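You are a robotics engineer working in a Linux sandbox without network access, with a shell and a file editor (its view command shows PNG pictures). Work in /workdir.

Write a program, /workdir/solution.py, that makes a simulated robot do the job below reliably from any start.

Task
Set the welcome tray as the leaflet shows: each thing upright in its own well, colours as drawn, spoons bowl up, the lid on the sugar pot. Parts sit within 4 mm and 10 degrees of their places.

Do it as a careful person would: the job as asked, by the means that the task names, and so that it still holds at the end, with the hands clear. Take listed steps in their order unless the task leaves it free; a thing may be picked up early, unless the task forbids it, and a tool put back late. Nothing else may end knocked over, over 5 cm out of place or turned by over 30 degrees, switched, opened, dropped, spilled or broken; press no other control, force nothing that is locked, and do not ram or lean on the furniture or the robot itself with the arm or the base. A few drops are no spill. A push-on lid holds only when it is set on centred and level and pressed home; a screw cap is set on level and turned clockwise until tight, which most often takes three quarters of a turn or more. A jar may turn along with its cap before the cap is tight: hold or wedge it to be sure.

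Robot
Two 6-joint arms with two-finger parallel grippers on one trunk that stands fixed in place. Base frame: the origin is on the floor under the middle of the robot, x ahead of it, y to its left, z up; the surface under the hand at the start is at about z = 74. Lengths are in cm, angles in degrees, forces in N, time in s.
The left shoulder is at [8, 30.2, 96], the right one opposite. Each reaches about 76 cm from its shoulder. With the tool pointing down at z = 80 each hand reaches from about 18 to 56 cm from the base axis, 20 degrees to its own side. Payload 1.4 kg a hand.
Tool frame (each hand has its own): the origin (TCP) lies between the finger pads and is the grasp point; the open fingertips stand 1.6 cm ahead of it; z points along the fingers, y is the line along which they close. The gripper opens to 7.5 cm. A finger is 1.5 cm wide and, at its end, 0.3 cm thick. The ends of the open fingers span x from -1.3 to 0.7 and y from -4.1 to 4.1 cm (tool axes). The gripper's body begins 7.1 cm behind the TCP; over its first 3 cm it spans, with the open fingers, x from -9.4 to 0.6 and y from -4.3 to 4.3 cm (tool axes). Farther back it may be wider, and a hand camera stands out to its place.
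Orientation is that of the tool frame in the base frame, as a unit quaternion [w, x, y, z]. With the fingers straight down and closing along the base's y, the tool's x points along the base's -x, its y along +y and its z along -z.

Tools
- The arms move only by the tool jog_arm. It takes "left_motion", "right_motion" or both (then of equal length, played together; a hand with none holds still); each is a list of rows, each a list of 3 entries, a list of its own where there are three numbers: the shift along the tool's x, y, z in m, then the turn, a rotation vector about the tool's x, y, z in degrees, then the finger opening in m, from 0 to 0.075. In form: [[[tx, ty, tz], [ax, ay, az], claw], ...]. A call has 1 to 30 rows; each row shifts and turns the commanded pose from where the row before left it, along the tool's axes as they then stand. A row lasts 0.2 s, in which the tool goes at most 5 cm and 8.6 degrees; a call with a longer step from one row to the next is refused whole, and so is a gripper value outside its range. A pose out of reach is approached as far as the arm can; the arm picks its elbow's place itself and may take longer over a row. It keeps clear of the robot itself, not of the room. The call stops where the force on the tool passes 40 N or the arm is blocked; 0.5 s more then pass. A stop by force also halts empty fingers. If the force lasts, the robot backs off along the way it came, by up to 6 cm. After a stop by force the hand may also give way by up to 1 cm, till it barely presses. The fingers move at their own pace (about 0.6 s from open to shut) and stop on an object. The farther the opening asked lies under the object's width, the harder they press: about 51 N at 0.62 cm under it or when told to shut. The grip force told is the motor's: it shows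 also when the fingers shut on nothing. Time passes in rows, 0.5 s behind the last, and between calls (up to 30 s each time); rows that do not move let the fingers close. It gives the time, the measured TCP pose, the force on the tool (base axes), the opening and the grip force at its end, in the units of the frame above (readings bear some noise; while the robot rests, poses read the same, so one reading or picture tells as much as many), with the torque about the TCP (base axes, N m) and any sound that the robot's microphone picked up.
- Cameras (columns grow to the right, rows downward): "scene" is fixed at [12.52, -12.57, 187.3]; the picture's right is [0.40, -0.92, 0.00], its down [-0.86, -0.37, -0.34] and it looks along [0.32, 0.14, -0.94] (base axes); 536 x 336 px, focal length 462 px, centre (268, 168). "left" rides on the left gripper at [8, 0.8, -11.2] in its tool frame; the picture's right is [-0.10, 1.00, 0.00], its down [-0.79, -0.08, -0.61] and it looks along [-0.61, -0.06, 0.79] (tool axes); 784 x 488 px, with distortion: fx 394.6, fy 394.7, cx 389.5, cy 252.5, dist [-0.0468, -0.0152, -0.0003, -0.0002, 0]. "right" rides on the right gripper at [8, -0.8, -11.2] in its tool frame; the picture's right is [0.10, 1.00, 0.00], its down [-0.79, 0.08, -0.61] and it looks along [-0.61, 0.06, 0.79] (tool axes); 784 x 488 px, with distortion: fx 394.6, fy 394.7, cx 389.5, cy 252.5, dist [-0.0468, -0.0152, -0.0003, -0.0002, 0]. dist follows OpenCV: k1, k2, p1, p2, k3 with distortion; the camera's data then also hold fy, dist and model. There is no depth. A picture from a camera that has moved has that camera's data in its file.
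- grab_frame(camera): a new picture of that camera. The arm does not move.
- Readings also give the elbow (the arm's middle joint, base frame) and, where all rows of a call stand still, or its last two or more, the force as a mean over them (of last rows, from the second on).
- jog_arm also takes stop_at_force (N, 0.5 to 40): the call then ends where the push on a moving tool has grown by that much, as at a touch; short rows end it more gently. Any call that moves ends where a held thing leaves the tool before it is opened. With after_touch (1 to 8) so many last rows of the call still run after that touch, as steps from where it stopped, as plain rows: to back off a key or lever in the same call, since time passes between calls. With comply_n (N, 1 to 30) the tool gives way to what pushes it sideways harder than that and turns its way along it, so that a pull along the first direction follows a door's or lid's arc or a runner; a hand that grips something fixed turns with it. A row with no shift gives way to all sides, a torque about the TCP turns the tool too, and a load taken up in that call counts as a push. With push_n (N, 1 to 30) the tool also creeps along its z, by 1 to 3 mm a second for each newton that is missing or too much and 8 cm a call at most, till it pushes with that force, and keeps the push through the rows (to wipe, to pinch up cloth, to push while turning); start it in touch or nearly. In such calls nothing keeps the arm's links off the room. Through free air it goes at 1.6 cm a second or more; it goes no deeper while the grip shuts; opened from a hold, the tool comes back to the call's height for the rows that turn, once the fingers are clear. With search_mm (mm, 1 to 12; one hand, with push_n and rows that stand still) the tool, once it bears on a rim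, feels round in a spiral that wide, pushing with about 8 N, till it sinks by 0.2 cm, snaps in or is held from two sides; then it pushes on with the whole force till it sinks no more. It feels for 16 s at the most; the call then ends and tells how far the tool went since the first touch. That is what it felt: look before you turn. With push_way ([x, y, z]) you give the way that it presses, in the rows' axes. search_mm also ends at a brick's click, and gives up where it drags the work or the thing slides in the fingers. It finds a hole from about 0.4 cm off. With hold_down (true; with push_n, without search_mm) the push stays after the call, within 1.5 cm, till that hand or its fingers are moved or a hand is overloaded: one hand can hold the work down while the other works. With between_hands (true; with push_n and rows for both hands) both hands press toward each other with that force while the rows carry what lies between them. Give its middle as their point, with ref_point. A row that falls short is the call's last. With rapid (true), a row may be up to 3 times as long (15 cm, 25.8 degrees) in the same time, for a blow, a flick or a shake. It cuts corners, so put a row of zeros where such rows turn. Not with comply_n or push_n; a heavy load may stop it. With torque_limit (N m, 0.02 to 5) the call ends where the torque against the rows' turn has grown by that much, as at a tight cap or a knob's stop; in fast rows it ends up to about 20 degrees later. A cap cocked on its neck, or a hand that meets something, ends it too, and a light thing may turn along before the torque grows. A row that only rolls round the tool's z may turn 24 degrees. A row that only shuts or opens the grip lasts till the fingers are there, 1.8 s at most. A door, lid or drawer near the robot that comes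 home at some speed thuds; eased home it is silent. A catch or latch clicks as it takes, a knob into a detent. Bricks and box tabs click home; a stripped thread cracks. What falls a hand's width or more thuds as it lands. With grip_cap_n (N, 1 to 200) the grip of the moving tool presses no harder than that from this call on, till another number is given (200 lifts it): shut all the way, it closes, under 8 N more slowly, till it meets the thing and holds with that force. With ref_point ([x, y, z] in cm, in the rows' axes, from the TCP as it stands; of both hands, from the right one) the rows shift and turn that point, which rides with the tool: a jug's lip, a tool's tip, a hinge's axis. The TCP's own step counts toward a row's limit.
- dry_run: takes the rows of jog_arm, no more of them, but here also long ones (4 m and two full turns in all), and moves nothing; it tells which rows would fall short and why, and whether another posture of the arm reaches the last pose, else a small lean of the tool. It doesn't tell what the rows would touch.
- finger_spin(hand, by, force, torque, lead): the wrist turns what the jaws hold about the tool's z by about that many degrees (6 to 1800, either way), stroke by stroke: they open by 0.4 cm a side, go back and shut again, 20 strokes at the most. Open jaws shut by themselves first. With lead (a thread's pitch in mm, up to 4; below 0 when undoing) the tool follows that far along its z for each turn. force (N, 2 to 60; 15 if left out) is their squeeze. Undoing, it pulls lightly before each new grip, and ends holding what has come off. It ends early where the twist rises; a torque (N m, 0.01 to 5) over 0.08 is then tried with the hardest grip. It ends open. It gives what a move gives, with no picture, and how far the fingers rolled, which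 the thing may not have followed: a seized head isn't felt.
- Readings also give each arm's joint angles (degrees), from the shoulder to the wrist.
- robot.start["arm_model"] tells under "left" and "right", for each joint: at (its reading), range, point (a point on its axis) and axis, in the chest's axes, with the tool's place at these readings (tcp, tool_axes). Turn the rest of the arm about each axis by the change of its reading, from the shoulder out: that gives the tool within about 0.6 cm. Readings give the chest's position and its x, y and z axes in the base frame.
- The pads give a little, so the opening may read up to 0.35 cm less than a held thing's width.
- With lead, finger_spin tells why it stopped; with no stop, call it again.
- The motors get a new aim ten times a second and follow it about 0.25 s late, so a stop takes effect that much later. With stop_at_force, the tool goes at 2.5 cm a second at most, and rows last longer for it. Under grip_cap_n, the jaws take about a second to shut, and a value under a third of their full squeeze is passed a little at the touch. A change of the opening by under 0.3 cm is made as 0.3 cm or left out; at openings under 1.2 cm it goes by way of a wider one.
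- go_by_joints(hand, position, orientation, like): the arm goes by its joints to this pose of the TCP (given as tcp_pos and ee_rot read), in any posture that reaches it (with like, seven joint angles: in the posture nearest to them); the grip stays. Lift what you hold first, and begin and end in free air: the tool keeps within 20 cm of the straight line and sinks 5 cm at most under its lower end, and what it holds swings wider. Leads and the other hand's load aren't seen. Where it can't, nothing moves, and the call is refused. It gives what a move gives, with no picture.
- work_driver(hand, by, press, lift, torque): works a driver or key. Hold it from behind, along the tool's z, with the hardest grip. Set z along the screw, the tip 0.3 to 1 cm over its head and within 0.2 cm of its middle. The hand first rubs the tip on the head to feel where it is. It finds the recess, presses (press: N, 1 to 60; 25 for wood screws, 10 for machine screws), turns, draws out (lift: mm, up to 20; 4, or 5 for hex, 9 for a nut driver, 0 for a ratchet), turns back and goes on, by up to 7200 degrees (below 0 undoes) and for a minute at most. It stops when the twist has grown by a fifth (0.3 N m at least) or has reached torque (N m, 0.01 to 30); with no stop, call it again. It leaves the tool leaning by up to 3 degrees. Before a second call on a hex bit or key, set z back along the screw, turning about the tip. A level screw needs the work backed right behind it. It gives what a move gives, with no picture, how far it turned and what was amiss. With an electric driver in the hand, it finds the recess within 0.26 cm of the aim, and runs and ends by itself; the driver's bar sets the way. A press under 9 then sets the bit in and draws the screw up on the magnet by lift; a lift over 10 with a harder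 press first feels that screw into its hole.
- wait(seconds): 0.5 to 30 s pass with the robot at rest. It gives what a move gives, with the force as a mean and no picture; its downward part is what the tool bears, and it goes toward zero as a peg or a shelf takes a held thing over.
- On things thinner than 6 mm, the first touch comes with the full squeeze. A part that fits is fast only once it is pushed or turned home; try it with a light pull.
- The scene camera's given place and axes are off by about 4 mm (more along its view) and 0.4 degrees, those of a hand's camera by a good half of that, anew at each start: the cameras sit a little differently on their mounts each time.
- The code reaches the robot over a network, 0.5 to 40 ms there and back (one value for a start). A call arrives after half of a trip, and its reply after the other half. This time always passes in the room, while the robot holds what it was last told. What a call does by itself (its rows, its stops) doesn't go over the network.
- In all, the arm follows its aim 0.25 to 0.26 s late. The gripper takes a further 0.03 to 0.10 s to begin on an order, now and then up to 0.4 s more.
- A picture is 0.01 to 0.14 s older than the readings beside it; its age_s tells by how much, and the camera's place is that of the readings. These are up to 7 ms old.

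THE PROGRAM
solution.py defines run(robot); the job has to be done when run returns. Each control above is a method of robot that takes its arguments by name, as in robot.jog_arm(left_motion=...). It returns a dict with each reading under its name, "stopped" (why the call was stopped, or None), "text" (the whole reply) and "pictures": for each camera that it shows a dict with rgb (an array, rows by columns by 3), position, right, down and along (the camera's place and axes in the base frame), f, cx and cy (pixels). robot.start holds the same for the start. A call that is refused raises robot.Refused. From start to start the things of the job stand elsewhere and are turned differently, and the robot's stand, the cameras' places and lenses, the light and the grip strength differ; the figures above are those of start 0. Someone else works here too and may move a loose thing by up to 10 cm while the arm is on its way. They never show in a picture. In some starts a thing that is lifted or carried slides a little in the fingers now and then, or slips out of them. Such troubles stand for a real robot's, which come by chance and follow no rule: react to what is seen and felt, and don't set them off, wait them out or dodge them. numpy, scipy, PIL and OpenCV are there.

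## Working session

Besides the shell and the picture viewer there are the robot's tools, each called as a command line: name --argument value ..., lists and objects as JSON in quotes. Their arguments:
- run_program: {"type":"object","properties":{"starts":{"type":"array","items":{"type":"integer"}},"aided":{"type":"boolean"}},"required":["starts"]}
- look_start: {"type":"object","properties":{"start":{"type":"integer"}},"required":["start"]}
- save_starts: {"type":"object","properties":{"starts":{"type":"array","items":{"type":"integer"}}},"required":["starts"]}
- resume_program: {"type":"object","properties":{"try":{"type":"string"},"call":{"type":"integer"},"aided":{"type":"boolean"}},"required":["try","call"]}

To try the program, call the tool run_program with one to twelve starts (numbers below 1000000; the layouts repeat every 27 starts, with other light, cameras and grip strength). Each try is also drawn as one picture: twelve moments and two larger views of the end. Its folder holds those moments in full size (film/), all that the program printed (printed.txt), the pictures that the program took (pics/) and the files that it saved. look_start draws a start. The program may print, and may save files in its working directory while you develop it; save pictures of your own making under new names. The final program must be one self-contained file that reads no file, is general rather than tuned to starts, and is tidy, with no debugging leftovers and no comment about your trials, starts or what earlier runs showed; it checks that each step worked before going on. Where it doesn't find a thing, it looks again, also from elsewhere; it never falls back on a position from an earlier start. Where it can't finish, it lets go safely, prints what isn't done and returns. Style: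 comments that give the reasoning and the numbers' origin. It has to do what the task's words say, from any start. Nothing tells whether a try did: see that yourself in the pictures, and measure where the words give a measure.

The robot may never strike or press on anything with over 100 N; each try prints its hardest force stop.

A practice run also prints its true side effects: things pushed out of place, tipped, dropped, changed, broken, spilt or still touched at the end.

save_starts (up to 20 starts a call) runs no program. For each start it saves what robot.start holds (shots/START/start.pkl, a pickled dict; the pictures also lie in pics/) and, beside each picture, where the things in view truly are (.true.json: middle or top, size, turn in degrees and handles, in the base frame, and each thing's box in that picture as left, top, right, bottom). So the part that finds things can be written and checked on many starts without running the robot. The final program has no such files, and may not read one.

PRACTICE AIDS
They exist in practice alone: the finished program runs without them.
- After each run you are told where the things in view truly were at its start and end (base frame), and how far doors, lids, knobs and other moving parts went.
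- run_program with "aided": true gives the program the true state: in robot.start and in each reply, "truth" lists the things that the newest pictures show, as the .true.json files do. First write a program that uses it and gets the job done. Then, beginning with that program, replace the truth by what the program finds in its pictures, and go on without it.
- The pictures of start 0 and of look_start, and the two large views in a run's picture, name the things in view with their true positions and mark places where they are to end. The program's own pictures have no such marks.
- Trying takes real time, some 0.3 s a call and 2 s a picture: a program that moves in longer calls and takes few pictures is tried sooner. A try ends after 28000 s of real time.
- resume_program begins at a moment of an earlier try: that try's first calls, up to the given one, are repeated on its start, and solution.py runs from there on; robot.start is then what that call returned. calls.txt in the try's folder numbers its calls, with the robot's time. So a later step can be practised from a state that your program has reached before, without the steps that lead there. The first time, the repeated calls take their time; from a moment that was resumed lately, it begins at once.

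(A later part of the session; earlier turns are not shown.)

```bash
cd /workdir; cat src/60_job.py
```

```text
# ------------------------------------------------------------------------------------- the job

PRESS = 0.5             # how far the aim leads when setting down: about 2.5 N
PINCH = 9.0             # N; a grip so light that the card can turn into line with it


class Job:
    def __init__(self, robot):
        self.robot, self.rng = robot, np.random.default_rng(0)
        # Till the tray is found, it is taken to stand in the middle of where it may.
        self.arms = [Arm(robot, name, shift(-48, 12)) for name in ("right", "left")]
        self.arms[0].other, self.arms[1].other = self.arms[::-1]
        self.things = []
        self.last_seen = None               # where a thing went missing, till it has been looked for

    # ---- what is known

    @property
    def missing(self):
        names = [sort_of(step) for step in STEPS]
        for thing in self.things:
            names.remove(thing.name)
        return names

    @property
    def undone(self):
        return [step for step in STEPS if not self.placed(step)]

    def placed(self, step):
        """The thing that fulfils a step.  A cup's well is round, so its handle needs a check of its own."""
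        return next((t for t in self.things if t.seat == step and (t.name != "cup" or angle_between(t.pose[:3, 0], -X) < 9)), None)

    def at_rest(self, *without):
        return [t for t in self.things if t not in without and all(t is not arm.load for arm in self.arms)]

    def blockers(self, *without):
        return FIXED + [b for thing in self.at_rest(*without) for b in thing.blockers()]

    def room(self, *without, blind=False):
        """What the hands must keep clear of.  `blind` allows for the tallest thing at any spot."""
        prisms = [prism(*PLATFORM[:2], PLATFORM[2] + 1.5, self.arms[0].base), prism(*MAT, MAT_Z), prism(*TRAY, TRAY_Z),
                  prism(*RACK, RACK_Z), prism(*CLOTHS)]
        prisms += [p for thing in self.at_rest(*without) for p in thing.prisms()]
        return Obstacles(prisms + [prism(*TABLE, 87.0)] * blind)

    def lose(self, thing):
        self.things.remove(thing)
        self.last_seen = thing.centre

    # ---- travelling

    def go(self, arm, joints, room):
        path = route(arm, arm.joints, joints, room, arm.balls())
        if path is None or not arm.allows(path):
            return False
        arm.follow(path)
        return True

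    def park(self, arm):
        """Off to the arm's own side, out of the other's way and of the pictures; if the other bars the way, it goes first."""
        for mover, column in itertools.product((arm, arm.other, arm), ([50, 27, 27, 80, 0, 0], [60, 32, 30, 70, 0, 0])):
            if not (arm.parked or mover.parked):
                joints = from_column(column) * (SIDE[mover.name], 1, 1, 1, 1, 1)
                mover.parked = self.go(mover, joints, self.room(blind=bool(self.missing)))
        if not arm.parked:
            raise Trouble(f"the {arm.name} arm finds no way to its side")

    # ---- looking

    def perches(self, arm, count):
        """Random postures high over everything, and the camera's poses in them."""
        column = self.rng.uniform([-85, 14, 14, 55, -40, -112], [35, 51, 36, 120, 40, 112], (4 * count, 6))
        joints = from_column(column * (SIDE[arm.name], 1, 1, 1, 1, 1))
        joints = joints[arm.slack(joints) > 3]
        joints = joints[self.room(blind=True).clearance(arm.pose_at(joints), hand_balls(FULLY_OPEN)[::3]) > 1.9][:count]
        return joints, arm.pose_at(joints) @ arm.mount

    def outlooks(self, arm, points):
        """Postures to look from, their cameras' places, and how well each shows each point."""
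        joints, cameras = self.perches(arm, 1200)
        rays = points - cameras[:, None, :3, 3]
        free = arm.lens.free_mask(arm.mount, FULLY_OPEN, margin=22)
        quality = lookup(free, arm.lens.project(rays @ cameras[:, :3, :3])).astype(float)
        # Far and flat views count for less, and those over the platform's edge for nothing.
        quality *= np.minimum(36 / np.linalg.norm(rays, axis=-1), 1) ** 2 * np.clip((62 - angle_between(rays, -Z)) / 22, 0, 1)
        crossing = apply(inv(arm.base), points + rays / rays[..., 2:] * (PLATFORM[2] - points[:, 2:]))
        return joints, cameras[:, :3, 3], quality * (crossing[..., 0] > PLATFORM[0][1] + 1)

    def perch(self, arm, joints, merit):
        """Goes to the posture of most merit that can be reached; gives its number, or None."""
        arm.opening = FULLY_OPEN
        return next((k for k in np.argsort(-merit)[:40] if merit[k] > 0 and self.go(arm, joints[k], self.room(blind=True))), None)

    def look_from(self, arm, joints, merit):
        k = self.perch(arm, joints, merit)
        if k is None:
            raise Trouble(f"the {arm.name} arm finds no way to look")
        return k, arm.look(self.blockers())

    def calibrate(self, arm):
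        """Views of the whole tray from very different postures bring out the joints' errors."""
        joints, _, quality = self.outlooks(arm, grid(np.arange(-10.0, 11, 2.5), np.arange(-17.5, 18, 2.5), [TRAY_Z]))
        shows, views = quality.mean(1), []
        apart = np.full(len(joints), 150.0)
        while arm.calibration.sightings < 4:
            if len(views) == 12:
                raise Trouble(f"the {arm.name} camera does not make out the tray")
            k, view = self.look_from(arm, joints, shows ** 2 * apart)
            apart = np.minimum(apart, np.linalg.norm((joints - joints[k]) * (1, 1, 1, 1, 1.5, 0.5), axis=1))
            views.append(view)
        return views

    def cover(self, arm, points, need, most):
        """Looks till each point has been seen as often as `need` says, which it counts down."""
        joints, eyes, quality = self.outlooks(arm, points)
        views = []
        while len(views) < most:
            gain = np.minimum(quality, need).sum(1)
            if gain.max() < 0.012 * len(points):
                break
            self.park(arm.other)
            k, view = self.look_from(arm, joints, gain / (1 + abs(joints - arm.joints).max(1) / 400))
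            need -= np.minimum(quality[k], need)
            quality *= np.clip(np.linalg.norm(eyes - eyes[k], axis=1) / 12, 0, 1)[:, None]
            views.append(view)
        return views

    def watch(self, centre, radius, most):
        """Views of a round part of the table from several sides; the nearer arm takes the first ones."""
        points = grid(*[np.arange(low, high, 2.5) for low, high in TABLE], [TRAY_Z])
        distance = np.linalg.norm(points[:, :2] - centre[:2], axis=1)
        points = points[distance < distance.min() + radius]
        need, views = np.full(len(points), 2.5), []
        for arm in sorted(self.arms, key=lambda a: np.linalg.norm(a.calibration.foot[:2, 3] - centre[:2])):
            if need.mean() > 0.6:
                views += self.cover(arm, points, need, most)
        return views

    def locate_tray(self):
        """Finds the tray in the scene camera's picture; if need be with the arms out of the way."""
        picture = self.robot.start["pictures"]["scene"]
        for _ in range(3):
            base = find_tray(picture)
            if base is not None:
                for arm in self.arms:
                    arm.calibration = Calibration(base @ arm.foot_in_base)
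                return
            for arm in self.arms:
                self.park(arm)
            picture = self.robot.grab_frame(camera="scene")["pictures"]["scene"]
        raise Trouble("the tray is not in sight")

    def survey(self):
        """Calibrates both arms and finds all the things."""
        points = grid(*[np.arange(low, high, 3) for low, high in TABLE], [TRAY_Z])
        points = points[~inside(points, TRAY, -1) & (points[:, 0] < MAT[0][1] + 1)]
        views = []
        for arm in self.arms:
            self.park(arm.other)
            own = points[points[:, 1] * SIDE[arm.name] > -3]
            new = self.calibrate(arm) + self.cover(arm, own, np.full(len(own), 2.0), 9)
            arm.find_fingers(new)
            for view in new:
                arm.realign(view, self.blockers())
            views += new
        self.things = [Thing(sort_of(slot), SEATS[slot][0], slot) for slot in SLOTS]
        for thing in self.at_rest():
            self.confirm(thing, views)
        self.things += find_things(self.missing, views, self.things, self.rng)
        if self.missing:
            self.search()

    def search(self):
        """Looks for the missing things: round the spot where one went missing, then everywhere."""
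        areas = [(self.last_seen, 15, 4)] * (self.last_seen is not None) + [(np.zeros(2), 100, 9)]
        views = []
        for area in areas:
            views += self.watch(*area)
            for thing in self.at_rest():
                if not thing.seat:
                    self.confirm(thing, views)
            self.things += find_things(self.missing, views, self.things, self.rng)
            self.last_seen = None
            if not self.missing:
                return

    def confirm(self, thing, views):
        """Measures a thing anew.  True if it is there, False if it is gone, None if the views can't tell."""
        # The lid hides most of the pot, and vouches for it.
        if thing.seat == "pot" and self.placed("lid"):
            return None
        under = self.placed("pot") if thing.seat == "lid" else None
        others = [b for other in self.at_rest(thing, under) if np.linalg.norm(other.centre - thing.centre) < 25 for b in other.blockers()]
        views = best_views([view.without(others) for view in views], thing.centre, 0.7 * thing.kind.size, 4, 0.45)
        if not views:
            return None
        blockers = self.blockers(thing)
        seen = reconsider(examine(thing.name, thing.pose, views, blockers, 0.7, known=True), views, blockers)
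        # Glossy things mirror their surroundings, so a good outline is enough; a fair one needs the colours too.
        if seen.share + max(seen.colour, seen.colour / 4) > 0.6 and seen.share > 0.3:
            thing.pose, thing.seat = seen.pose, seen.seat
            return True
        if seen.share + seen.colour < (0.1 if thing.seat else 0.35) and seen.shown > 0.3 * thing.kind.size ** 2:
            self.lose(thing)
            return False
        return None

    def review(self, thing, views):
        """Whether a thing is seen where the hand is going; raises Trouble if it or a neighbour is gone."""
        near = [other for other in self.at_rest(thing) if not other.seat and np.linalg.norm(other.centre - thing.centre) < 12]
        found = {other: self.confirm(other, views) for other in [thing] + near}
        for other, there in found.items():
            if there is False:
                raise Trouble(f"the {other.name} is not where it was")
        return found[thing]

    def call_witness(self, arm):
        """Brings the other arm's camera to where it sees the held thing from a second side, if it can.

        The hand's own camera rides with the thing, so it tells little about its distance and its swivel.
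        """
        other = arm.other
        other.opening = FULLY_OPEN
        points = apply(arm.tool @ arm.hold, arm.load.kind.points[:30])
        centre = points.mean(0)
        joints, cameras = self.perches(other, 6000)
        free = other.lens.free_mask(other.mount, FULLY_OPEN, margin=15)

        def framed(spots):
            return lookup(free, other.lens.project((spots - cameras[:, None, :3, 3]) @ cameras[:, :3, :3])).mean(1)

        # The thing has to be in the picture now and once it is down, and so should be some landmarks.
        rays = centre - cameras[:, :3, 3]
        parallax = np.linalg.norm(np.cross(unit(rays), unit(centre - (arm.tool @ arm.mount)[:3, 3])), axis=1)
        area = np.maximum(-unit(rays) @ (arm.tool @ arm.hold)[:3, :3] @ arm.load.kind.areas.T, 0).sum(1)
        merit = (framed(np.r_[points, points - 3.5 * Z]) ** 8 * np.clip(framed(LANDMARKS[::20, :3]), 0.05, 0.3) * area
                 * (parallax / np.maximum(np.linalg.norm(rays, axis=1), 25)) ** 2)
        merit[np.argsort(-merit)[500:]] = 0
        # The working arm needs room to rise, too.
        work = np.array([arm.raised(arm.joints, height) for height in (-4, 0, 4, 8)])
        busy, likely = np.vstack([arm.bulk(q) for q in work[1::2]]), np.nonzero(merit)[0]
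        blockers = [(PLATE, arm.base, 0.8)] + arm.fingers() + [b for b in self.blockers() if np.linalg.norm(b[1][:2, 3] - centre[:2]) < 14]
        for k, gap in zip(likely, other.apart(joints[likely], work)):
            eye = cameras[k, :3, 3]
            hidden = (np.linalg.norm(np.cross(busy[:, None, :3] - eye, unit(points - eye)), axis=-1) < busy[:, 3:]).any(0)
            for solid, pose, grow in blockers if gap > 3 else ():
                hidden |= solid.hides(pose, eye, points, grow)
            merit[k] *= (gap > 3) * max(0.8 - hidden.mean(), 0) ** 2
        self.perch(other, joints, merit)

    def look_on(self):
        """Views by the arms that are at work."""
        return [arm.look(self.blockers()) for arm in self.arms if not arm.parked]

    def view_load(self, arm):
        """Views in which the fingers are not masked out, and all that may hide the thing between them."""
        views = [view.without([]) for view in self.look_on()]
        for view in views:
            view.free = view.with_fingers
        return views, self.blockers() + arm.fingers() + arm.other.fingers()

    def check_load(self, arm, bumped=False):
        """Looks, and measures how the thing lies between the fingers; gives whether it has slid.

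        A thing that has `bumped` on a rim has likely swivelled, so less evidence is asked for that.
        """
        views, blockers = self.view_load(arm)
        thing, tool, before = arm.load, arm.tool, arm.hold
        axes = np.kron(np.eye(2), tool[:3, :3])

        def fit(hold, slide, swivel):
            """The pads fix the thing across them; it may slide between them and swivel about their axis."""
            carry = lever(apply(tool @ hold, thing.kind.middle) - apply(tool, PAD)) @ axes
            doubt = carry @ spread((slide, 0.05, slide), (1, swivel, 1)) @ carry.T
            pose, _, share = fit_outline(thing.kind, tool @ hold, doubt, views, blockers, 0.5)
            return share, inv(tool) @ pose

        def slid(slides, swivels, hinge=0):
            x, z, swivel = grid(slides, slides, swivels).T
            return shift(PAD[0] + x, 0, PAD[2] + z) @ turn(X, hinge) @ turn(Y, swivel) @ shift(*-PAD) @ before

        def bordered(holds):
            pinched = (holds @ shift(z=10.5))[:, 2, 3] < FINGER[0, 0] + 0.1
            return holds[np.argmax(pinched * border_contrast(tool @ holds, views[arm is self.arms[0]]))]

        # The outline is easily mistaken for an edge inside it, such as that of a bright top.
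        if thing.name == "card" and len(views) > 1:
            # A card that is pinched by its very top may hinge there, but that needs good evidence.
< truncated lines 291-393 >
...l), headroom(tool, thing, 0.6)
        arm.opening = self.widest(tool, thing, grip["span"] + TAKE)
        for height in (clear, min(clear - 0.3, 0.8), 0):
            arm.glide(shift(*height * up) @ tool)
        for allowed in (0.12, 0.25, 0.4):
            if np.linalg.norm(between(tool, arm.tool)[:3]) > allowed:
                arm.glide(tool)
        if np.linalg.norm(between(tool, arm.tool)[:3]) > 0.6:
            self.lose(thing)
            raise Trouble(f"the fingers met something at the {thing.name}")
        gripping = arm.tool
        arm.shut(PINCH if thing.name == "card" else squeeze(thing))
        # The pads give by up to 0.35 cm; a card that stands askew between them keeps them apart.
        if not max(grip["width"] - 0.6, 0.04) < arm.width < grip["width"] + (0.9 if thing.name == "card" else 0.35):
            self.lose(thing)
            raise Trouble(f"the fingers shut at {arm.width:.1f} cm on the {thing.name}")
        # The fingers have centred the thing and squared it with their pads; the hand sinks a little while they shut.
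        planned = inv(grip["tool"])
        found = inv(gripping if thing.name == "card" else arm.tool) @ tool @ planned
        arm.hold = nudge(planned, between(planned, found) * (1, 0, 1, 0, 1, 0))
        arm.load, arm.gripped, thing.seat, thing.doubted = thing, grip["width"], None, False
        if thing.kind.stands:
            self.lift(arm, 3)
        else:
            self.draw_out(arm)

    def lift(self, arm, by):
        """Lifts the held thing straight up, and makes sure that it has come free."""
        target = shift(z=by) @ arm.tool
        arm.glide(target, touching=True)
        if arm.tool[2, 3] < target[2, 3] - 1:
            arm.relax()
            self.draw_out(arm)

    @staticmethod
    def draw_out(arm):
        """Lifts a thing out of a narrow slot.

        Slanting fingers wring its top toward the robot, which jams it like a drawer; so the wrist
        leans outward, by no more than it takes for the thing to come a little.  Between these
        pulls the lightly pinched card leans as far as the slot lets it.  Thus it is in line with
        the pads before it is free, and doesn't snap out of them.
        """
        joints, start, pull = arm.joints, arm.tool, 0.5

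        def haul(by, tilt):
            tool = arm.pose_at(arm.raised(joints, (to_column(arm.joints) - to_column(joints))[2] + by))
            arm.glide(swung(tool, tilt - tilt_of(tool)), touching=True)

        while arm.tool[2, 3] < start[2, 3] + 2.2:
            if pull > 3:
                arm.open(arm.gripped + TAKE)
                arm.glide(start, touching=True)
                raise Trouble(f"the {arm.load.name} is stuck")
            if arm.width > arm.gripped + 0.02:
                haul(0.3, tilt_of(arm.tool) - 2)
            settled = arm.tool
            for lead in np.arange(0, 11, 1.5):
                haul(pull, tilt_of(settled) + lead)
                if arm.tool[2, 3] > settled[2, 3] + 0.15:
                    break
            else:
                pull += 0.3
        arm.shut(squeeze(arm.load))

    def set_down(self, arm, target, depth):
        """Lowers the held thing to a pose that lies `depth` below a rim.

        True if it got there, False if it doesn't go in, None if it has slid in the fingers.
        """
        def off():
            return (arm.tool @ arm.hold)[:3, 3] - target[:3, 3]

        def bring(height, touching=False):
            arm.glide(shift(*aside, height) @ target @ inv(arm.hold), 0.6, touching)

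        def sink():
            """Goes down till the thing stalls, most gently at the rim and the floor; true if at the floor."""
            for _ in range(8):
                height = off()[2]
                bring(height - PRESS * (1 if min(height, abs(height - depth)) < 0.5 else 2), touching=True)
                if off()[2] > height - 0.15:
                    break
            return off()[2] < (depth / 2 if depth else 0.9)

        # An error of measurement would spoil every attempt alike, so the later ones aim a little aside.
        for attempt, aside in enumerate(((0, 0), (0, 0), (0.25, 0), (-0.12, 0.22), (-0.12, -0.22))):
            if self.check_load(arm, bumped=attempt > 0):
                return None
            for height in (1, 0.5, 0.25) if depth else (1,):
                bring(depth + height)
            bring(depth - PRESS, touching=True)
            down = sink()
            if depth and not down:
                arm.stir(0.4)
                down = sink()
            if down and not depth:
                return True
            if down:
                self.check_load(arm)
                if np.linalg.norm(np.maximum(off(), (-np.inf, -np.inf, 0))) < 0.45 and angle_between((arm.tool @ arm.hold)[:3, 2], Z) < 8:
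                    return True
            self.lift(arm, depth + 1.8 - off()[2])
        return False

    def slot_in(self, arm, seat, tilt):
        """Brings the card into a slot, where the tool has that tilt in the end; answers as set_down does.

        The card leans with the tool, and one corner of its foot is the lowest.  That corner is
        pushed across the slot like a chisel, so that it digs in, and then along to the slot's end.
        The fingers open to a fork and push the card's top upright; it sinks by its own weight.
        """
        (home, depth), card, side = SEATS[seat], arm.load, SIDE[arm.name]
        corner = np.array([-0.1, 4.5 * side, 0])
        end = apply(home, corner * Y) + depth * Z
        # Leaning by three quarters of the tilt, the card needs no more reach than upright.
        attitude = turn(X, -6 * side) @ turn(Y, -0.75 * tilt) @ shift(*-corner)

        def bring(across, along, height, swing=0.0, touching=True):
            arm.glide(swung(shift(*end + (across, along * side, height)) @ attitude @ inv(arm.hold), swing), 0.3, touching)

        def off():
            return (apply(arm.tool @ arm.hold, corner) - end) * (1, side, 1)

        def press(across, along):
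            """Presses the corner down till it stalls; gives its height."""
            for _ in range(4):
                height = off()[2]
                bring(across, along, min(height, 0) - 0.6)
                if off()[2] > height - 0.2:
                    break
            return off()[2]

        def catch(most):
            """Lands the corner behind the slot and drags it across; true once it is in and at the slot's end."""
            for height in (0.8, 0.4):
                bring(0.35, -0.4, height, touching=False)
            top, start = press(0.35, -0.4), off()[0]
            # The wrist is so soft that the corner slides only when the hand has gone well ahead.
            for ahead in np.arange(-0.4, most, 0.2):
                bring(start - ahead, -0.4, top - 0.2, swing=-3)
                if press(min(off()[0], start), -0.4) < top - 0.17 or off()[0] < -0.6:
                    break
            # If it has stayed where it was, it may have landed in the slot; the slot's end will tell.
            # Pressed down, the corner is wedged; it slides along only once it has been eased up.
            for ease in (0.15, 0.25, 0.35):
                across, _, height = off()
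                for lift in (0, ease):
                    bring(across, 1.2, height + lift)
                if off()[1] > 0.7 or press(across, 0.3) > max(top - 0.17, -0.3):
                    break
                self.check_load(arm)
                if abs(off()[0]) > 0.5:
                    break
                if off()[1] > -0.2:
                    return True
            return False

        for attempt in range(8):
            bring(0.35, -0.4, 1.5, touching=False)
            if self.check_load(arm):
                return None
            if not catch(0.7 + 0.2 * attempt):
                self.lift(arm, 1.5 - off()[2])
                continue
            arm.relax()
            # The fingers go a little deeper over the card, however far it has slid out of them.
            arm.hold = arm.hold @ shift(z=apply(inv(arm.hold), FINGER[0, 0] * Z)[2] - CARD_PINCH + 1.1)
            arm.open(1.2)
            arm.glide(shift(z=0.3) @ askew(seat, 0.875 * tilt, 0.375 * tilt) @ inv(arm.hold), 0.5)
            # If it doesn't sink, 3.4 cm of the card stand askew between the fingers.
            arm.open(max(0.6 + 3.4 * np.tan(np.radians(tilt)), 1.5))
            for lean, height in ((0, 0.2), (-4, 0.1), (0, 0)):
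                arm.glide(shift(z=height) @ askew(seat, tilt, lean) @ inv(arm.hold), 0.5)
            card.pose, card.seat = home, seat
            views, blockers = self.view_load(arm)
            seen = examine("card", home, views, blockers, 0.9)
            if seen.seat and seen.share > 0.6:
                arm.hold = inv(arm.tool) @ seen.pose
                return True
            arm.shut(PINCH)
            arm.gripped, card.seat = 0.2, None
            self.draw_out(arm)
        return False

    def release(self, arm, least):
        """Opens the fingers and takes them up off the thing."""
        thing = arm.load
        thing.pose = arm.tool @ arm.hold
        arm.relax()
        arm.open(self.widest(arm.tool, thing, least))
        arm.load = None
        tool = arm.tool
        clear = headroom(tool, thing, 1.5)
        arm.glide(shift(*min(clear, 3) * way_up(tool)) @ tool)
        arm.rise(max(clear - 3, 0) + 2)

    def deliver(self, arm, plan, opening):
        """Sets the held thing down at the best place that takes it."""
        thing, failed = arm.load, set()
        for attempt in range(10):
            try:
                self.park(arm.other)
                targets = [t for t in plan.targets(arm, opening, self.room()) if t[2] not in failed]
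                for target, joints, place in targets[:30]:
                    seat = plan.seats.get(place)
                    depth = SEATS[seat][1] if seat else 0
                    if self.go(arm, arm.raised(joints, depth + 2), self.room()):
                        break
                else:
                    failed.update(t[2] for t in targets[:30])
                    continue
                try_to(self.call_witness, arm)
                if thing.name == "card" and seat:
                    arrived = self.slot_in(arm, seat, angle_between(target[:3, 2], Z))
                else:
                    arrived = self.set_down(arm, target, depth)
            except Trouble as trouble:
                if not arm.gripped:
                    raise
                print(trouble)
                arm.rise(3)
                arrived = False
            if arrived:
                thing.seat = seat
                self.release(arm, opening)
                self.confirm(thing, self.look_on())
                self.park(arm.other)
                return
            if arrived is False:
                print(f"the {thing.name} does not go down there")
                # A flat thing that is laid down can't be picked up again, so it is rather tried anew.
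                if thing.kind.stands or attempt % 3 == 2:
                    failed.add(place)
        raise Trouble(f"no way to set the {thing.name} down")

    def recover(self):
        """Brings the hands up and empty; what they still hold is first lowered till it rests on something."""
        upper, lower = sorted(self.arms, key=lambda arm: (bool(arm.load), -arm.tool[2, 3]))
        for action, arm in ((self.withdraw, upper), (self.park, upper), (self.ground, lower), (self.withdraw, lower)):
            try_to(action, arm)

    def ground(self, arm):
        for _ in range(30 if arm.load and arm.gripped else 0):
            height = arm.tool[2, 3]
            arm.glide(shift(z=-1) @ arm.tool, touching=True)
            if arm.tool[2, 3] > height - 0.3:
                break

    def withdraw(self, arm):
        if arm.load:
            arm.load.pose = arm.tool @ arm.hold
            self.lose(arm.load)
            arm.load = None
        if arm.opening == 0:
            arm.open(arm.width + 1.2)
        if arm.tool[2, 3] < 89:
            arm.rise(90 - arm.tool[2, 3])

    def advance(self, step, tried):
        """Makes one move toward a step; False if there is none to be made."""
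        for plan in self.plans(step, tried):
            rows = self.first_move(plan)
            if rows:
                arm, grip = self.arms[rows[0]["arm"]], plan.grips[rows[0]["grip"]]
                try:
                    tool = self.approach(arm, plan.thing, plan.poses[rows[0]["pose"]], grip)
                finally:
                    tried.append(rows[0])
                tried.append(rows[1])
                self.pick(arm, plan.thing, tool, grip)
                self.deliver(arm, plan, grip["span"] + RELEASE)
                return True
        return False

    def fulfil(self, step):
        """Works on a step till it is done, for twelve moves at most."""
        tried, searches = [], 0
        for _ in range(12):
            try:
                if self.last_seen is not None:
                    self.search()
                if self.placed(step):
                    return
                if not self.advance(step, tried):
                    print(f"{step}: nothing found that can be moved there")
                    if searches == 2:
                        return
                    searches += 1
                    # What seems out of reach may be mismeasured or mistaken.
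                    for thing in [t for t in self.things if t.name == sort_of(step) and not t.seat]:
                        self.lose(thing)
                    self.search()
            except Trouble as trouble:
                print(f"{step}: {trouble}")
                self.recover()

    def work(self):
        self.locate_tray()
        self.survey()
        for _ in range(3):
            for step in STEPS:
                if step != "lid" or self.placed("pot"):
                    self.fulfil(step)
            views = self.watch(np.zeros(2), 17, 4)
            for thing in self.at_rest():
                self.confirm(thing, views)
            if not self.undone:
                return


def squeeze(thing):
    """The grip's force: light cartons bear 20 N; the spoon and the card get twice that, lest they swivel."""
    return 20.0 if thing.kind.stands else 40.0


def headroom(tool, thing, gap):
    """How far the tool has to rise for its fingertips to clear a thing's top by a gap."""
    return apply(thing.pose, thing.kind.hull.corners)[:, 2].max() + gap - apply(tool, FINGER[0, 0] * Z)[2]


def try_to(action, *arguments):
    """Does something whose failure must not keep the rest from being done."""
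    try:
        action(*arguments)
    except Trouble as trouble:
        print(trouble)


def run(robot):
    job = Job(robot)
    try_to(job.work)
    job.recover()
    for arm in job.arms:
        try_to(job.park, arm)
    print("Not done: " + ", ".join(job.undone) if job.undone else "The tray is set.")
```

```bash
cd /workdir; sed -n 286,398p src/60_job.py
```

```text
            return holds[np.argmax(pinched * border_contrast(tool @ holds, views[arm is self.arms[0]]))]

        # The outline is easily mistaken for an edge inside it, such as that of a bright top.
        if thing.name == "card" and len(views) > 1:
            # A card that is pinched by its very top may hinge there, but that needs good evidence.
            fits = [fit(bordered(slid(np.arange(-1.2, 1.3, 0.15), np.arange(-10, 11), hinge)), 0.1, 1.5) for hinge in range(-4, 5, 2)]
            thing.share, hold = max(fits, key=lambda result: result[0] - abs(result[1][1, 3]) / 4)
        else:
            starts = [before @ shift(z=up) for up in (0, 0.4, -0.4)] + list(slid([0], [-18, -9, 9, 18])) * bumped
            fits = [fit(start, *((0.2, 3) if len(views) > 1 else (0.04, 0.5))) for start in starts]
            handicaps = [0, 0.15, 0.15] + [0.05 if len(views) > 1 else 0.2] * 4
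            thing.share, hold = fits[np.argmax([share - handicap for (share, _), handicap in zip(fits, handicaps)])]
        if thing.share < 0.8:
            holds = slid(np.arange(-1.5, 1.6, 0.5), np.arange(-42, 43, 7))
            likeliest = holds[np.argsort(-support(thing.kind, tool @ holds, views, 200)[0])[:4]]
            # A capsule may also have been mistaken end for end.
            flipped = [end_for_end(thing.kind, before)] * ("capsule" in thing.name)
            share, other = max((fit(start, 0.4, 6) for start in [before, *likeliest, *flipped]), key=lambda result: result[0])
            if share > max(thing.share + 0.3 / len(views), 0.5):
                thing.share, hold = share, other
        if thing.kind.dotted and (dots := dot_contrast(thing.kind, tool @ hold, views, blockers)) < 0.5:
            share, other = fit(end_for_end(thing.kind, hold), 0.3, 3)
            if dot_contrast(thing.kind, tool @ other, views, blockers) > max(dots + 0.6, 0.3):
                thing.share, hold = share, other
        if thing.share > 0.3:
            arm.hold = hold
        thing.pose = tool @ arm.hold
        change = between(shift(*-PAD) @ before, shift(*-PAD) @ arm.hold)
        return np.linalg.norm(change[:3]) > 0.7 or np.linalg.norm(change[3:]) > 6

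    # ---- handling

    def plans(self, step, tried):
        """Plans for a step, the cheapest first; after them plans that clear a neighbour out of the way."""
        goal = SEATS[step][0].copy()
        if step == "lid":
            goal[:2, 3] = (goal[:2, 3] + self.placed("pot").pose[:2, 3]) / 2
        things = [t for t in self.things if t.name == sort_of(step) and not (t.seat in STEPS and t.seat != step)]
        in_the_well = [t for t in self.at_rest(self.placed("pot")) if np.linalg.norm(t.centre[:2] - goal[:2, 3]) < 3 and t.seat in (None, step)]
        if any(t in things for t in in_the_well):
            things = [t for t in things if t in in_the_well]
        elif in_the_well:
            yield self.clearing(in_the_well[0], in_the_well[0], tried)
        yield from sorted((Plan(t, [goal], step, self.arms, self.room(t), tried) for t in things), key=lambda plan: plan.cost)
        for thing in things:
            near = sorted((t for t in self.at_rest(thing) if t.kind.stands and np.linalg.norm(t.centre - thing.centre) < 14),
                          key=lambda t: np.linalg.norm(t.centre - thing.centre) + 6 * bool(t.seat))[:5]
            for group in [[other] for other in near] + [near]:
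                if np.isfinite(Plan(thing, [goal], step, self.arms, self.room(thing, *group), tried).cost):
                    yield from (self.clearing(other, thing, tried) for other in group)

    def clearing(self, other, thing, tried):
        """A plan that stands another thing well away from one that it hinders."""
        spots = [pose for pose in resting_places(other, self.room()) if pose[2, 2] > 0.9 and np.linalg.norm(pose[:3, 3] - thing.centre) > 13]
        return Plan(other, spots[:40], None, self.arms, self.room(other), tried)

    def first_move(self, plan):
        """The rows of the plan's best first move whose ends the arm is really allowed to reach, if any."""
        for _ in range(25):
            if not np.isfinite(plan.cost):
                break
            take, leave = plan.first_move()
            arm = self.arms[take["arm"]]
            self.park(arm.other)
            for row in (take, leave):
                over = arm.raised(row["joints"], 6)
                path = route(arm, arm.joints, over, plan.room, hand_balls(plan.grips["span"][take["grip"]] + TAKE))
                if path is None or not arm.allows(np.vstack([path, np.linspace(over, row["joints"], 4)])):
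                    plan.forbid(row)
                    break
            else:
                return take, leave
        return None

    def widest(self, tool, thing, least):
        """An opening for the fingers round a thing: up to 1 cm more than the least, where there is room."""
        openings = np.minimum(least + np.array([0, 0.35, 0.7, 1.0]), FULLY_OPEN)
        gaps = self.room(thing).clearance(np.array([tool] * 4), hand_balls(openings))
        return openings[gaps >= np.minimum((openings - least) / 2 + 0.4, gaps[0])].max()

    def approach(self, arm, thing, pose, grip):
        """Brings the open hand over a thing, measuring it on the way; gives the tool's pose for the grip."""
        tool, before = pose @ grip["tool"], thing.pose
        arm.opening = self.widest(tool, thing, grip["span"] + TAKE)
        clear = headroom(tool, thing, 0.9)
        # The first look is from above the tallest thing, in case one has been moved here.
        views = []
        for height in (max(MAT_Z + 9 - tool[2, 3], clear) + 3, clear):
            if not self.go(arm, arm.raised(arm.solve(tool), height), self.room()):
                raise Trouble(f"no way to the {thing.name}")
            views.append(arm.look(self.blockers()))
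            # The card is seen edge-on from here; its slot tells more than the picture.
            if thing.name == "card" and thing.seat:
                continue
            seen = self.review(thing, views)
            tool = thing.pose @ inv(before) @ pose @ grip["tool"]
            gap = self.room(thing).clearance(tool[None], hand_balls(grip["span"] + TAKE))[0]
            if arm.slack(arm.solve(tool)) < 0 or gap < 0.02 or np.linalg.norm(between(before, thing.pose)[3:]) > 15:
                raise Trouble(f"the {thing.name} needs another grip")
            if not (seen or thing.seat or thing.doubted or height > clear):
                thing.doubted = True
                self.confirm(thing, self.watch(thing.centre, 6, 3))
                raise Trouble(f"the {thing.name} had to be looked at from elsewhere")
        return tool

    def pick(self, arm, thing, tool, grip):
        """Grips a thing and lifts it off."""
        up, clear = way_up(tool), headroom(tool, thing, 0.6)
        arm.opening = self.widest(tool, thing, grip["span"] + TAKE)
        for height in (clear, min(clear - 0.3, 0.8), 0):
            arm.glide(shift(*height * up) @ tool)
        for allowed in (0.12, 0.25, 0.4):
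            if np.linalg.norm(between(tool, arm.tool)[:3]) > allowed:
```

```bash
cd /workdir; cat src/40_things.py
```

```text
# ------------------------------------------------------------------------ finding and measuring

FIXED = [(solid, np.eye(4), -0.1) for solid in FURNITURE]


def lowered(kind, poses):
    """The poses moved up or down until the thing just touches the ground."""
    points = apply(poses, kind.bumpers)
    return shift(z=(ground_height(points) - points[..., 2]).max(-1)) @ poses


def support(kind, poses, views, count):
    """The evidence for each pose, summed over its silhouettes, and their area; both in square cm."""
    points = apply(poses, kind.points[:count]).astype(np.float32)
    areas = kind.areas[:count] * (SKIN / count)
    exposed = points[..., 2] > ground_height(points, TOPS) - 0.1
    total = area = 0
    for view in views:
        sight = view.eye - apply(poses[0], kind.middle)
        own = unit(sight) @ poses[:, :3, :3]
        weight = np.maximum(own @ areas.T, 0) * kind.bare[(own @ SIGHTS.T).argmax(1), :count] * exposed
        weight *= min(30 / np.linalg.norm(sight), 1)
        codes = lookup(view.codes, view.project(points))
        total = total + (EVIDENCE[kind.colours[:count], codes] * weight).sum(1)
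        area = area + ((codes != BLANK) * weight).sum(1)
    return total, area


def best_views(views, centre, size, most, least=0.3):
    """The views that show most of a ball, and the `least` share of it, from near by and from different sides."""
    ball = centre + size * grid(*[(-0.6, 0, 0.6)] * 3)
    sights = np.array([view.eye - centre for view in views])
    merit = np.array([np.mean(lookup(view.codes, view.project(ball)) != BLANK) for view in views])
    merit = merit * (merit > least) / np.maximum(np.linalg.norm(sights, axis=1), 20) ** 2
    chosen = []
    while len(chosen) < most and merit.max() > 0:
        k = merit.argmax()
        chosen.append(views[k])
        merit *= np.clip(angle_between(sights, sights[k]) / 30 + 0.2, 0, 1)
        merit[k] = 0
    return chosen


def search_pose(kind, spot, views, rng):
    """The pose near a spot that the colours support best: a random search for each way of lying."""
    def placed(xy, spin):
        return lowered(kind, shift(xy[:, 0], xy[:, 1]) @ spin @ shift(*-kind.middle))

    results = []
    for rest in kind.rests[not kind.stands:]:
        turns = kind.symmetry > 0 or abs(rest[2, 2]) < 0.9
        count = 500 if turns else 80
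        xy = spot[:2] + rng.normal(0, 0.4 * kind.size, (count, 2))
        spin = turn(Z, rng.uniform(0, 360, count)) @ rest
        order = np.argsort(-support(kind, placed(xy, spin), views, 80)[0])[:12]
        xy, spin = xy[order], spin[order]
        for scale in (1, 0.6, 0.35, 0.2):
            parent = np.arange(120) % len(xy)
            moves = scale * (np.arange(120) >= len(xy))
            xy = xy[parent] + rng.normal(0, 0.6, (120, 2)) * moves[:, None]
            flips = 180 * (rng.random(120) < 0.25 * (moves > 0))
            spin = turn(Z, turns * (rng.normal(0, 25, 120) * moves + flips)) @ spin[parent]
            poses = placed(xy, spin)
            scores = support(kind, poses, views, int(110 / scale))[0]
            order = np.argsort(-scores)[:int(2 + 6 * scale)]
            xy, spin = xy[order], spin[order]
        results.append(poses[order[0]])
        # Astride an edge of the mat, the tray or a well a thing leans, by up to some 25 degrees.
        around = np.c_[xy[0] + 0.8 * kind.size * grid((-1, 1), (-1, 1)), np.zeros(4)]
        if inside(xy[0], TRAY) or np.ptp(ground_height(around)) > 0:
            for scale in (1, 0.7, 0.45, 0.3, 0.2):
                parent = np.arange(200) % len(xy)
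                moves = scale * (np.arange(200) >= len(xy))[:, None]
                xy = xy[parent] + rng.normal(0, 0.5, (200, 2)) * moves
                wobble = np.tile(np.eye(4), (200, 1, 1))
                wobble[:, :3, :3] = Rotation.from_rotvec(rng.normal(0, 14, (200, 3)) * moves, degrees=True).as_matrix()
                spin = wobble @ spin[parent]
                poses = placed(xy, spin)
                order = np.argsort(-support(kind, poses, views, int(110 / scale))[0])[:5]
                xy, spin = xy[order], spin[order]
            results.append(poses[order[0]])
    return np.array(results)


def outline(kind, pose, view, blockers):
    """Visible points on the silhouettes of a thing's solids: place, direction along, outward, colour."""
    parts = []
    for solid in kind.outlined:
        corners = apply(pose, solid.corners)
        local = (corners - view.eye) @ view.pose[:3, :3]
        flat = (local[:, :2] / np.maximum(local[:, 2:], 0.1)).astype(np.float32)
        ring = corners[cv2.convexHull(flat * 400, returnPoints=False)[:, 0]]
        sides = np.roll(ring, -1, 0) - ring
        lengths = np.linalg.norm(np.cross(sides, unit(ring - view.eye)), axis=1) + 1e-9
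        ends = np.cumsum(lengths)
        pitch = local[:, 2].mean() / 110          # some 3.5 pixels
        marks = np.arange(pitch / 2, ends[-1], pitch)
        k = np.searchsorted(ends, marks)
        points = ring[k] + sides[k] * (1 - (ends[k] - marks) / lengths[k])[:, None]
        outward = unit(np.cross(sides[k], points - view.eye))
        outward *= np.sign(((points - corners.mean(0)) * outward).sum(1))[:, None]
        seen = view.sees(points, [(s, pose, 0.02) for s in kind.solids if s is not solid] + blockers)
        parts.append([a[seen] for a in (points, unit(sides[k]), outward, np.full(len(k), COLOURS.index(solid.colour)))])
    return [np.concatenate(column) for column in zip(*parts)]


def outline_edges(kind, pose, view, blockers, span):
    """Seeks a thing's outline in a view: the misses in pixels, their derivative and their weights."""
    points, along, outward, colours = outline(kind, pose, view, blockers)
    if len(points) < 8:
        return np.zeros(0), np.zeros((0, 6)), np.zeros(0)

    def strength(change, spots, across):
        """An edge counts for more where the thing's colour lies inside it and not outside."""
        inner, outer = (view.evidence(colours[:, None], spots + k * across[:, None]) for k in (-2, 2.5))
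        return np.linalg.norm(change, axis=-1) * np.clip(0.5 + 0.3 * inner - 0.25 * outer, 0.15, 1)

    found, across, weight = view.edges(points, along, outward, span, strength)
    return *view.linearise(points, apply(pose, kind.middle), found, across), weight


def fit_outline(kind, guess, doubt, views, blockers, reach=0.5):
    """Fits a pose to the edges within `reach` cm of its outline in the views.

    `doubt` is the covariance of the guess, about the thing's middle.  Gives the pose, its
    covariance and the share of the visible outline that lies on an edge.
    """
    centred = start = guess @ shift(*kind.middle)
    firm = inv(doubt)
    blockers = [b for b in blockers if b[2] < 0 or np.linalg.norm(b[1][:2, 3] - guess[:2, 3]) < 22]
    scale = [view.lens.focal[0] / np.linalg.norm(view.eye - start[:3, 3]) for view in views]
    for width in narrowing(np.clip(reach * max(scale), 3, 22)) + [2.5]:
        information, pull, hits = firm.copy(), firm @ between(centred, start), []
        for view, pixels_per_cm in zip(views, scale):
            span = max(width * pixels_per_cm / max(scale), 2.5)
            miss, slope, weight = outline_edges(kind, centred @ shift(*-kind.middle), view, blockers, span)
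            w = robust(miss, weight, span)
            # Blur and rounded edges may shift a whole outline in or out, by half a pixel or so.
            swell = slope.T @ w / (w.sum() + 1 / 0.5 ** 2)
            information += slope.T * w @ slope - np.outer(swell, slope.T @ w)
            pull -= slope.T * w @ miss - swell * (w @ miss)
            hits.append((abs(miss) < 1.3) * np.minimum(weight * 5, 1))
        centred = nudge(centred, np.linalg.solve(information, pull))
    # A near view has many more points than a far one, but should not outvote it.
    votes = [min(len(h), 50) for h in hits]
    share = sum(vote * h.mean() for vote, h in zip(votes, hits) if vote) / max(sum(votes), 30)
    return centred @ shift(*-kind.middle), inv(information), share


def levelled(kind, pose):
    """The pose set flat on the ground in the nearest way of lying, and by what angle it was turned."""
    options = []
    for rest in kind.rests:
        up = rest[2, :3]                  # the thing's own direction that points up when it lies so
        here = pose[2, :3]
        for k in range(kind.symmetry or 1):
            spin = 360 * k / kind.symmetry if kind.symmetry else np.degrees(np.arctan2(here[1], here[0]) - np.arctan2(up[1], up[0]))
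            options.append(pose[:3, :3] @ turn(Z, spin)[:3, :3] @ up)
    up = max(options, key=lambda u: u[2])
    angle = angle_between(up, Z)
    centred = nudge(pose @ shift(*kind.middle), np.r_[0, 0, 0, unit(np.cross(up, Z)) * angle])
    return lowered(kind, centred @ shift(*-kind.middle)), angle


RESTING = spread((1, 1, 0.03), (0.2, 0.2, 15))


def downhill(kind, pose):
    """If the thing stands so near a step in the ground that it may lean, the direction of that; else zero."""
    points = np.concatenate([apply(pose, kind.bumpers) + d for d in grid((-0.4, 0.4), (-0.4, 0.4), [0])])
    heights = ground_height(points)
    return unit((heights.mean() - heights) @ points * (1, 1, 0)) if np.ptp(heights) > 0 else np.zeros(3)


def measure(kind, guess, views, blockers, reach=0.5):
    """The pose of a thing at rest, and the share of its outline that fits."""
    pose, _, share = fit_outline(kind, guess, spread(0.6, 10), views, blockers, reach)
    flat, angle = levelled(kind, pose)
    leans = downhill(kind, pose).any()
    if angle < (8 if leans else 25):
        flat, _, flat_share = fit_outline(kind, flat, RESTING, views, blockers, 0.3)
        if angle < 3 or flat_share > share - (0.04 if leans else 0.4):
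            return flat, flat_share
    return pose, share


def best_heading(kind, pose, views, known):
    """A cup's pose turned to where its handle shows beside it; the glossy wall itself tells little.

    Before or behind the cup the handle gives no evidence, so a `known` heading has a start of 1 square cm.
    """
    angles = np.arange(-180, 180, 4)
    poses = pose @ turn(Z, angles)
    scores = support(HANDLE, poses, [view.without([(kind.solids[0], pose, 0.15)]) for view in views], 400)[0]
    return poses[(sum(np.roll(scores, k) for k in (-1, 0, 0, 1)) / 4 + known * np.exp(-(angles / 20) ** 2)).argmax()]


def end_for_end(kind, pose):
    return pose @ shift(*kind.middle) @ turn(Y, 180) @ shift(*-kind.middle)


def lid_contrast(pose, views):
    """At how many more places round a lying jar its lid is brighter than its foot than the other way round."""
    ring = turn(Z, np.arange(0, 360, 10))[:, :3, 0] * 2
    ends = apply(pose, np.array([ring + 3.95 * Z, ring + 0.45 * Z]))
    votes = 0
    for view in views:
        pixels = view.project(ends)
        seen = (angle_between(ring @ pose[:3, :3].T, view.eye - ends[0]) < 60) & (lookup(view.codes, pixels) != BLANK).all(0)
        lid, foot = lookup(view.rgb.max(-1), pixels).astype(float)
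        votes += np.sign(lid - foot)[seen].sum()
    return votes


def dot_contrast(kind, pose, views, blockers):
    """The evidence for a carton's dot being where this pose has it: 1 for each plain sight, -0.4 for each plain miss."""
    votes = 0
    for disc, view in itertools.product(kind.outlined[1:], views):
        ring = apply(pose, disc.corners[:32])
        centre = ring.mean(0)
        inner, outer = (centre + scale * (ring - centre) for scale in (0.5, 1.4))
        seen = view.sees(inner, blockers + [(kind.hull, pose, 0)]) & view.sees(outer, blockers)
        if seen.sum() > 12:
            # White is paler than any of the cartons, in shade as in light.
            colours = [sample(view.rgb, view.project(points[None, seen]))[0] + 5.0 for points in (inner, outer)]
            within, around = (np.median(rgb.min(1) / rgb.max(1)) for rgb in colours)
            radius = np.linalg.norm(view.project(ring) - view.project(centre), axis=1).min()
            votes += np.interp(within - around, (0.04, 0.24), (-0.4, 1)) * np.interp(radius, (1, 5), (0, 1)) * seen.mean()
    return votes


def border_contrast(poses, view):
    """For each pose of the card, how plainly its printed border is darker than the paper on both sides."""
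    square = grid([0], *[np.linspace(-1, 1, 10)] * 2)
    square = square[abs(square).max(1) == 1]
    face = 0.1 * X * np.sign((view.eye - poses[0, :3, 3]) @ poses[0, :3, 0]) + 5.25 * Z
    pixels = [view.project(apply(poses, face + square * (0, 4.1 + off, 4.85 + off))) for off in (-0.22, 0, 0.22)]
    inner, line, outer = (lookup(view.rgb.mean(-1), p) for p in pixels)
    return (np.clip((np.minimum(inner, outer) - line) / (line + 10), 0, 0.15) * lookup(view.free, pixels[1])).sum(1)


def seats_near(name, point, reach):
    return [seat for seat, (pose, _) in SEATS.items() if sort_of(seat) == name and np.linalg.norm(pose[:2, 3] - point[:2]) < reach]


def settle(name, guess, views, blockers, reach, known):
    """The thing as the views show it near a guess, with how well its outline and its colours fit."""
    kind = KINDS[name]
    thing = Thing(name, guess)
    if name == "cup":
        thing.pose = best_heading(kind, measure(kind, guess, views, blockers, reach)[0], views, known)
    thing.pose, thing.share = measure(kind, thing.pose, views, blockers, reach)
    # A carton goes into its well on its head, too, but is not seated then.
    on_head = kind.dotted and guess[2, 2] < -0.9
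    if on_head:
        thing.pose = end_for_end(kind, thing.pose)
    for seat in seats_near(name, guess[:3, 3], 1.8) if guess[2, 2] > 0.9 or on_head else ():
        heading = np.degrees(np.arctan2(*(inv(SEATS[seat][0]) @ thing.pose)[1::-1, 0]))
        if kind.symmetry and name != "cup":
            heading = 180 * round(heading / 180) * kind.stands
        # The play of a well is 1 mm; a flat thing leans in its slot, by 3.3 degrees or so.
        carry = lever(kind.middle)
        doubt = carry @ spread(0.12, (1.2, 1.2, 3) if kind.stands else 3) @ carry.T
        starts = SEATS[seat][0] @ turn(Y, np.array([0] if kind.stands else [0, 3.3, -3.3])) @ turn(Z, heading)
        pose, _, share = max((fit_outline(kind, start, doubt, views, blockers, 0.4) for start in starts), key=lambda fit: fit[2])
        # A thing that is caught on the rim is higher by half the well's depth, or both leans and is higher.
        off = thing.centre - apply(pose, kind.middle)
        alike = np.linalg.norm(off[:2]) < 0.5 and off[2] < (0.35 if angle_between(thing.pose[:3, 2], Z) < 8 else 0.1)
        if share > thing.share - 0.12 or alike or not (kind.stands or thing.share > 0.75):
            thing.pose, thing.share, thing.seat = pose, share, seat
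    if on_head:
        thing.pose, thing.seat = end_for_end(kind, thing.pose), None
    (thing.evidence,), (thing.shown,) = support(kind, thing.pose[None], views, SKIN)
    return thing


def examine(name, guess, views, blockers, reach=0.5, known=False):
    """As `settle`, but jars and cartons are also tried end for end, which their outlines hardly tell."""
    def flipped():
        return settle(name, end_for_end(thing.kind, thing.pose), views, blockers, reach, known)

    thing = settle(name, guess, views, blockers, reach, known)
    if "jam" in name and thing.pose[2, 2] < 0.7 and lid_contrast(thing.pose, views) < 0:
        return flipped()
    if thing.kind.dotted and (dots := dot_contrast(thing.kind, thing.pose, views, blockers)) < 0.5:
        other = flipped()
        # What was known before counts for something, and so does standing upright.
        if dot_contrast(thing.kind, other.pose, views, blockers) > dots + 0.3 * known + 0.3 * thing.pose[2, 2]:
            return other
    return thing


def reconsider(thing, views, blockers):
    """A thing that doesn't plainly stand, in whichever way of leaning or lying fits clearly better.

    Colours hardly tell a squat thing's ends from its sides, so all attitudes are tried on its outline.
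    """
    def merit(other):
        # Things stand more often than they lie, and seldom on their heads.
        return other.share + other.colour / 2 + np.interp(other.pose[2, 2], (-1, 0, 1), (-0.25, 0, 0.05)) + 0.05 * (other is thing)

    kind, stands, guesses = thing.kind, thing.pose[2, 2] > 0.7, []
    if thing.seat:
        return thing
    way = downhill(kind, thing.pose)
    if stands and thing.share < 0.75 and way.any():
        # It is the top that was seen best, so that stays where it is.
        top = levelled(kind, thing.pose)[0] @ shift(z=kind.height)
        guesses += [lowered(kind, nudge(top, np.r_[0, 0, 0, angle * np.cross(Z, way)]) @ shift(z=-kind.height)) for angle in (14, 23)]
    if not (kind.symmetry or stands and thing.share > 0.55):
        attitudes = [np.eye(4), *turn(Z, np.arange(0, 360, 30)) @ kind.rests[1], *kind.rests[2:]]
        poses = lowered(kind, shift(*thing.centre) @ attitudes @ shift(*-kind.middle))
        fits = [fit_outline(kind, pose, RESTING, views, blockers, 0.6) for pose in poses]
        guesses += [pose for pose, _, share in fits[:1] + sorted(fits[1:], key=lambda fit: -fit[2])[:4] if share > 0.45]
    return max([thing] + [examine(thing.name, pose, views, blockers, known=True) for pose in guesses], key=merit)


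def identify(name, spot, views, blockers, rng):
    """The likeliest pose of a named thing near a spot, as a Thing with its merit; None if it isn't there."""
    kind = KINDS[name]
    poses = search_pose(kind, spot, views, rng)
    total, area = support(kind, poses, views, SKIN)
    guesses = list(poses[(total > 0.8 * total.max()) & (total > 0.15 * (area + 5))])
    best = None
    for guess in guesses + [SEATS[seat][0] for seat in seats_near(name, spot, 4)]:
        thing = examine(name, guess, views, blockers)
        # Things stand far more often than they lie, and lie far more often than they stand on their heads.
        thing.merit = thing.evidence / len(views) * (0.5 + thing.share) * np.interp(thing.pose[2, 2], (-1, 0, 0.8), (0.75, 0.92, 1))
        if inside(thing.centre, TABLE) and thing.colour > 0.1 and thing.share > 0.25 and (not best or thing.merit > best.merit):
            best = thing
    return best


class Thing:
    def __init__(self, name, pose, seat=None):
        self.name, self.kind, self.pose = name, KINDS[name], pose
        self.seat = seat                  # the well or slot in which it stands
        self.doubted = False              # whether it has had to be looked at from elsewhere
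        self.share = 0.0                  # of its outline that lies on edges
        self.evidence = self.shown = 0.0  # for its colours, and the area that they were seen on

    @property
    def colour(self):
        return self.evidence / (self.shown + 4)

    @property
    def centre(self):
        return apply(self.pose, self.kind.middle)

    def blockers(self, grow=0.1):
        return [(solid, self.pose, grow) for solid in self.kind.solids]

    def prisms(self):
        """For each solid the circle or the rectangle round its plan, whichever is smaller."""
        for solid in self.kind.solids:
            corners = apply(self.pose, solid.corners)
            plan, top = corners[:, :2].astype(np.float32), corners[:, 2].max()
            middle, radius = cv2.minEnclosingCircle(plan)
            centre, (a, b), heading = cv2.minAreaRect(plan)
            yield (*middle, 0, 0, 0, radius, top) if np.pi * radius ** 2 < a * b else (*centre, heading, a / 2, b / 2, 0, top)


def find_things(missing, views, known, rng):
    """Looks in the views for the named things, apart from the known ones; gives those it finds."""
    missing, found = list(missing), []
    xs, ys = (np.arange(low, high, 0.6) for low, high in TABLE)
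    voxels = grid(xs, ys, (0.7, 1.9, 3.1, 4.3))
    voxels[:, 2] += ground_height(voxels, TOPS)
    pixels = [view.project(voxels).astype(np.float32) for view in views]
    for _ in range(3):
        others = [b for thing in known + found for b in thing.blockers(0.15)]
        rest = [view.without(others) for view in views]
        codes = np.array([lookup(view.codes, p) for view, p in zip(rest, pixels)])
        sightings = (codes != BLANK).sum(0)
        spots = []
        for name in dict.fromkeys(missing):
            colours = np.unique(KINDS[name].colours[:8])
            # A point inside a thing shows one of its colours in every picture.
            heat = (EVIDENCE[colours].max(0)[codes].sum(0) / (sightings + 1)).reshape(len(xs), len(ys), -1)
            heat = cv2.GaussianBlur(np.maximum(heat, 0).sum(-1).astype(np.float32), None, 1.3)
            peaks = np.argwhere((heat == cv2.dilate(heat, np.ones((7, 7)))) & (heat > 0.12))
            peaks = sorted(peaks, key=lambda p: -heat[tuple(p)])[:missing.count(name) + 3]
            spots += [(name, np.array([xs[i], ys[j], MAT_Z + 2])) for i, j in peaks]
        offers = []
        for name, spot in spots:
            shown = best_views(rest, spot, 3, 6)
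            offers.append(identify(name, spot, shown, others + FIXED, rng) if len(shown) >= 2 else None)
        # Of the offers for one place the one that explains most wins; of the places, the clearest.
        winners = []
        for thing in sorted(filter(None, offers), key=lambda t: -t.merit):
            if not any(overlap(thing, other) for other in known + found + winners):
                winners.append(thing)
        before = len(found)
        for thing in sorted(winners, key=lambda t: -t.colour * t.share):
            if thing.name in missing:
                found.append(thing)
                missing.remove(thing.name)
        if not missing or len(found) == before:
            break
    for k, thing in enumerate(found):
        others = [b for other in known + found if other is not thing for b in other.blockers()]
        shown = best_views([view.without(others) for view in views], thing.centre, thing.kind.size, 6)
        if shown:
            found[k] = reconsider(examine(thing.name, thing.pose, shown, others + FIXED), shown, others + FIXED)
    return found


def overlap(a, b):
    """Whether two things reach into each other by more than the pictures' errors explain."""
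    if np.linalg.norm(a.centre - b.centre) > a.kind.size + b.kind.size:
        return False
    for first, second in ((a, b), (b, a)):
        points = apply(inv(second.pose) @ first.pose, np.vstack([first.kind.bumpers, first.kind.middle]))
        if (second.kind.hull.depth(points) > 0.5).any():
            return True
    return False
```

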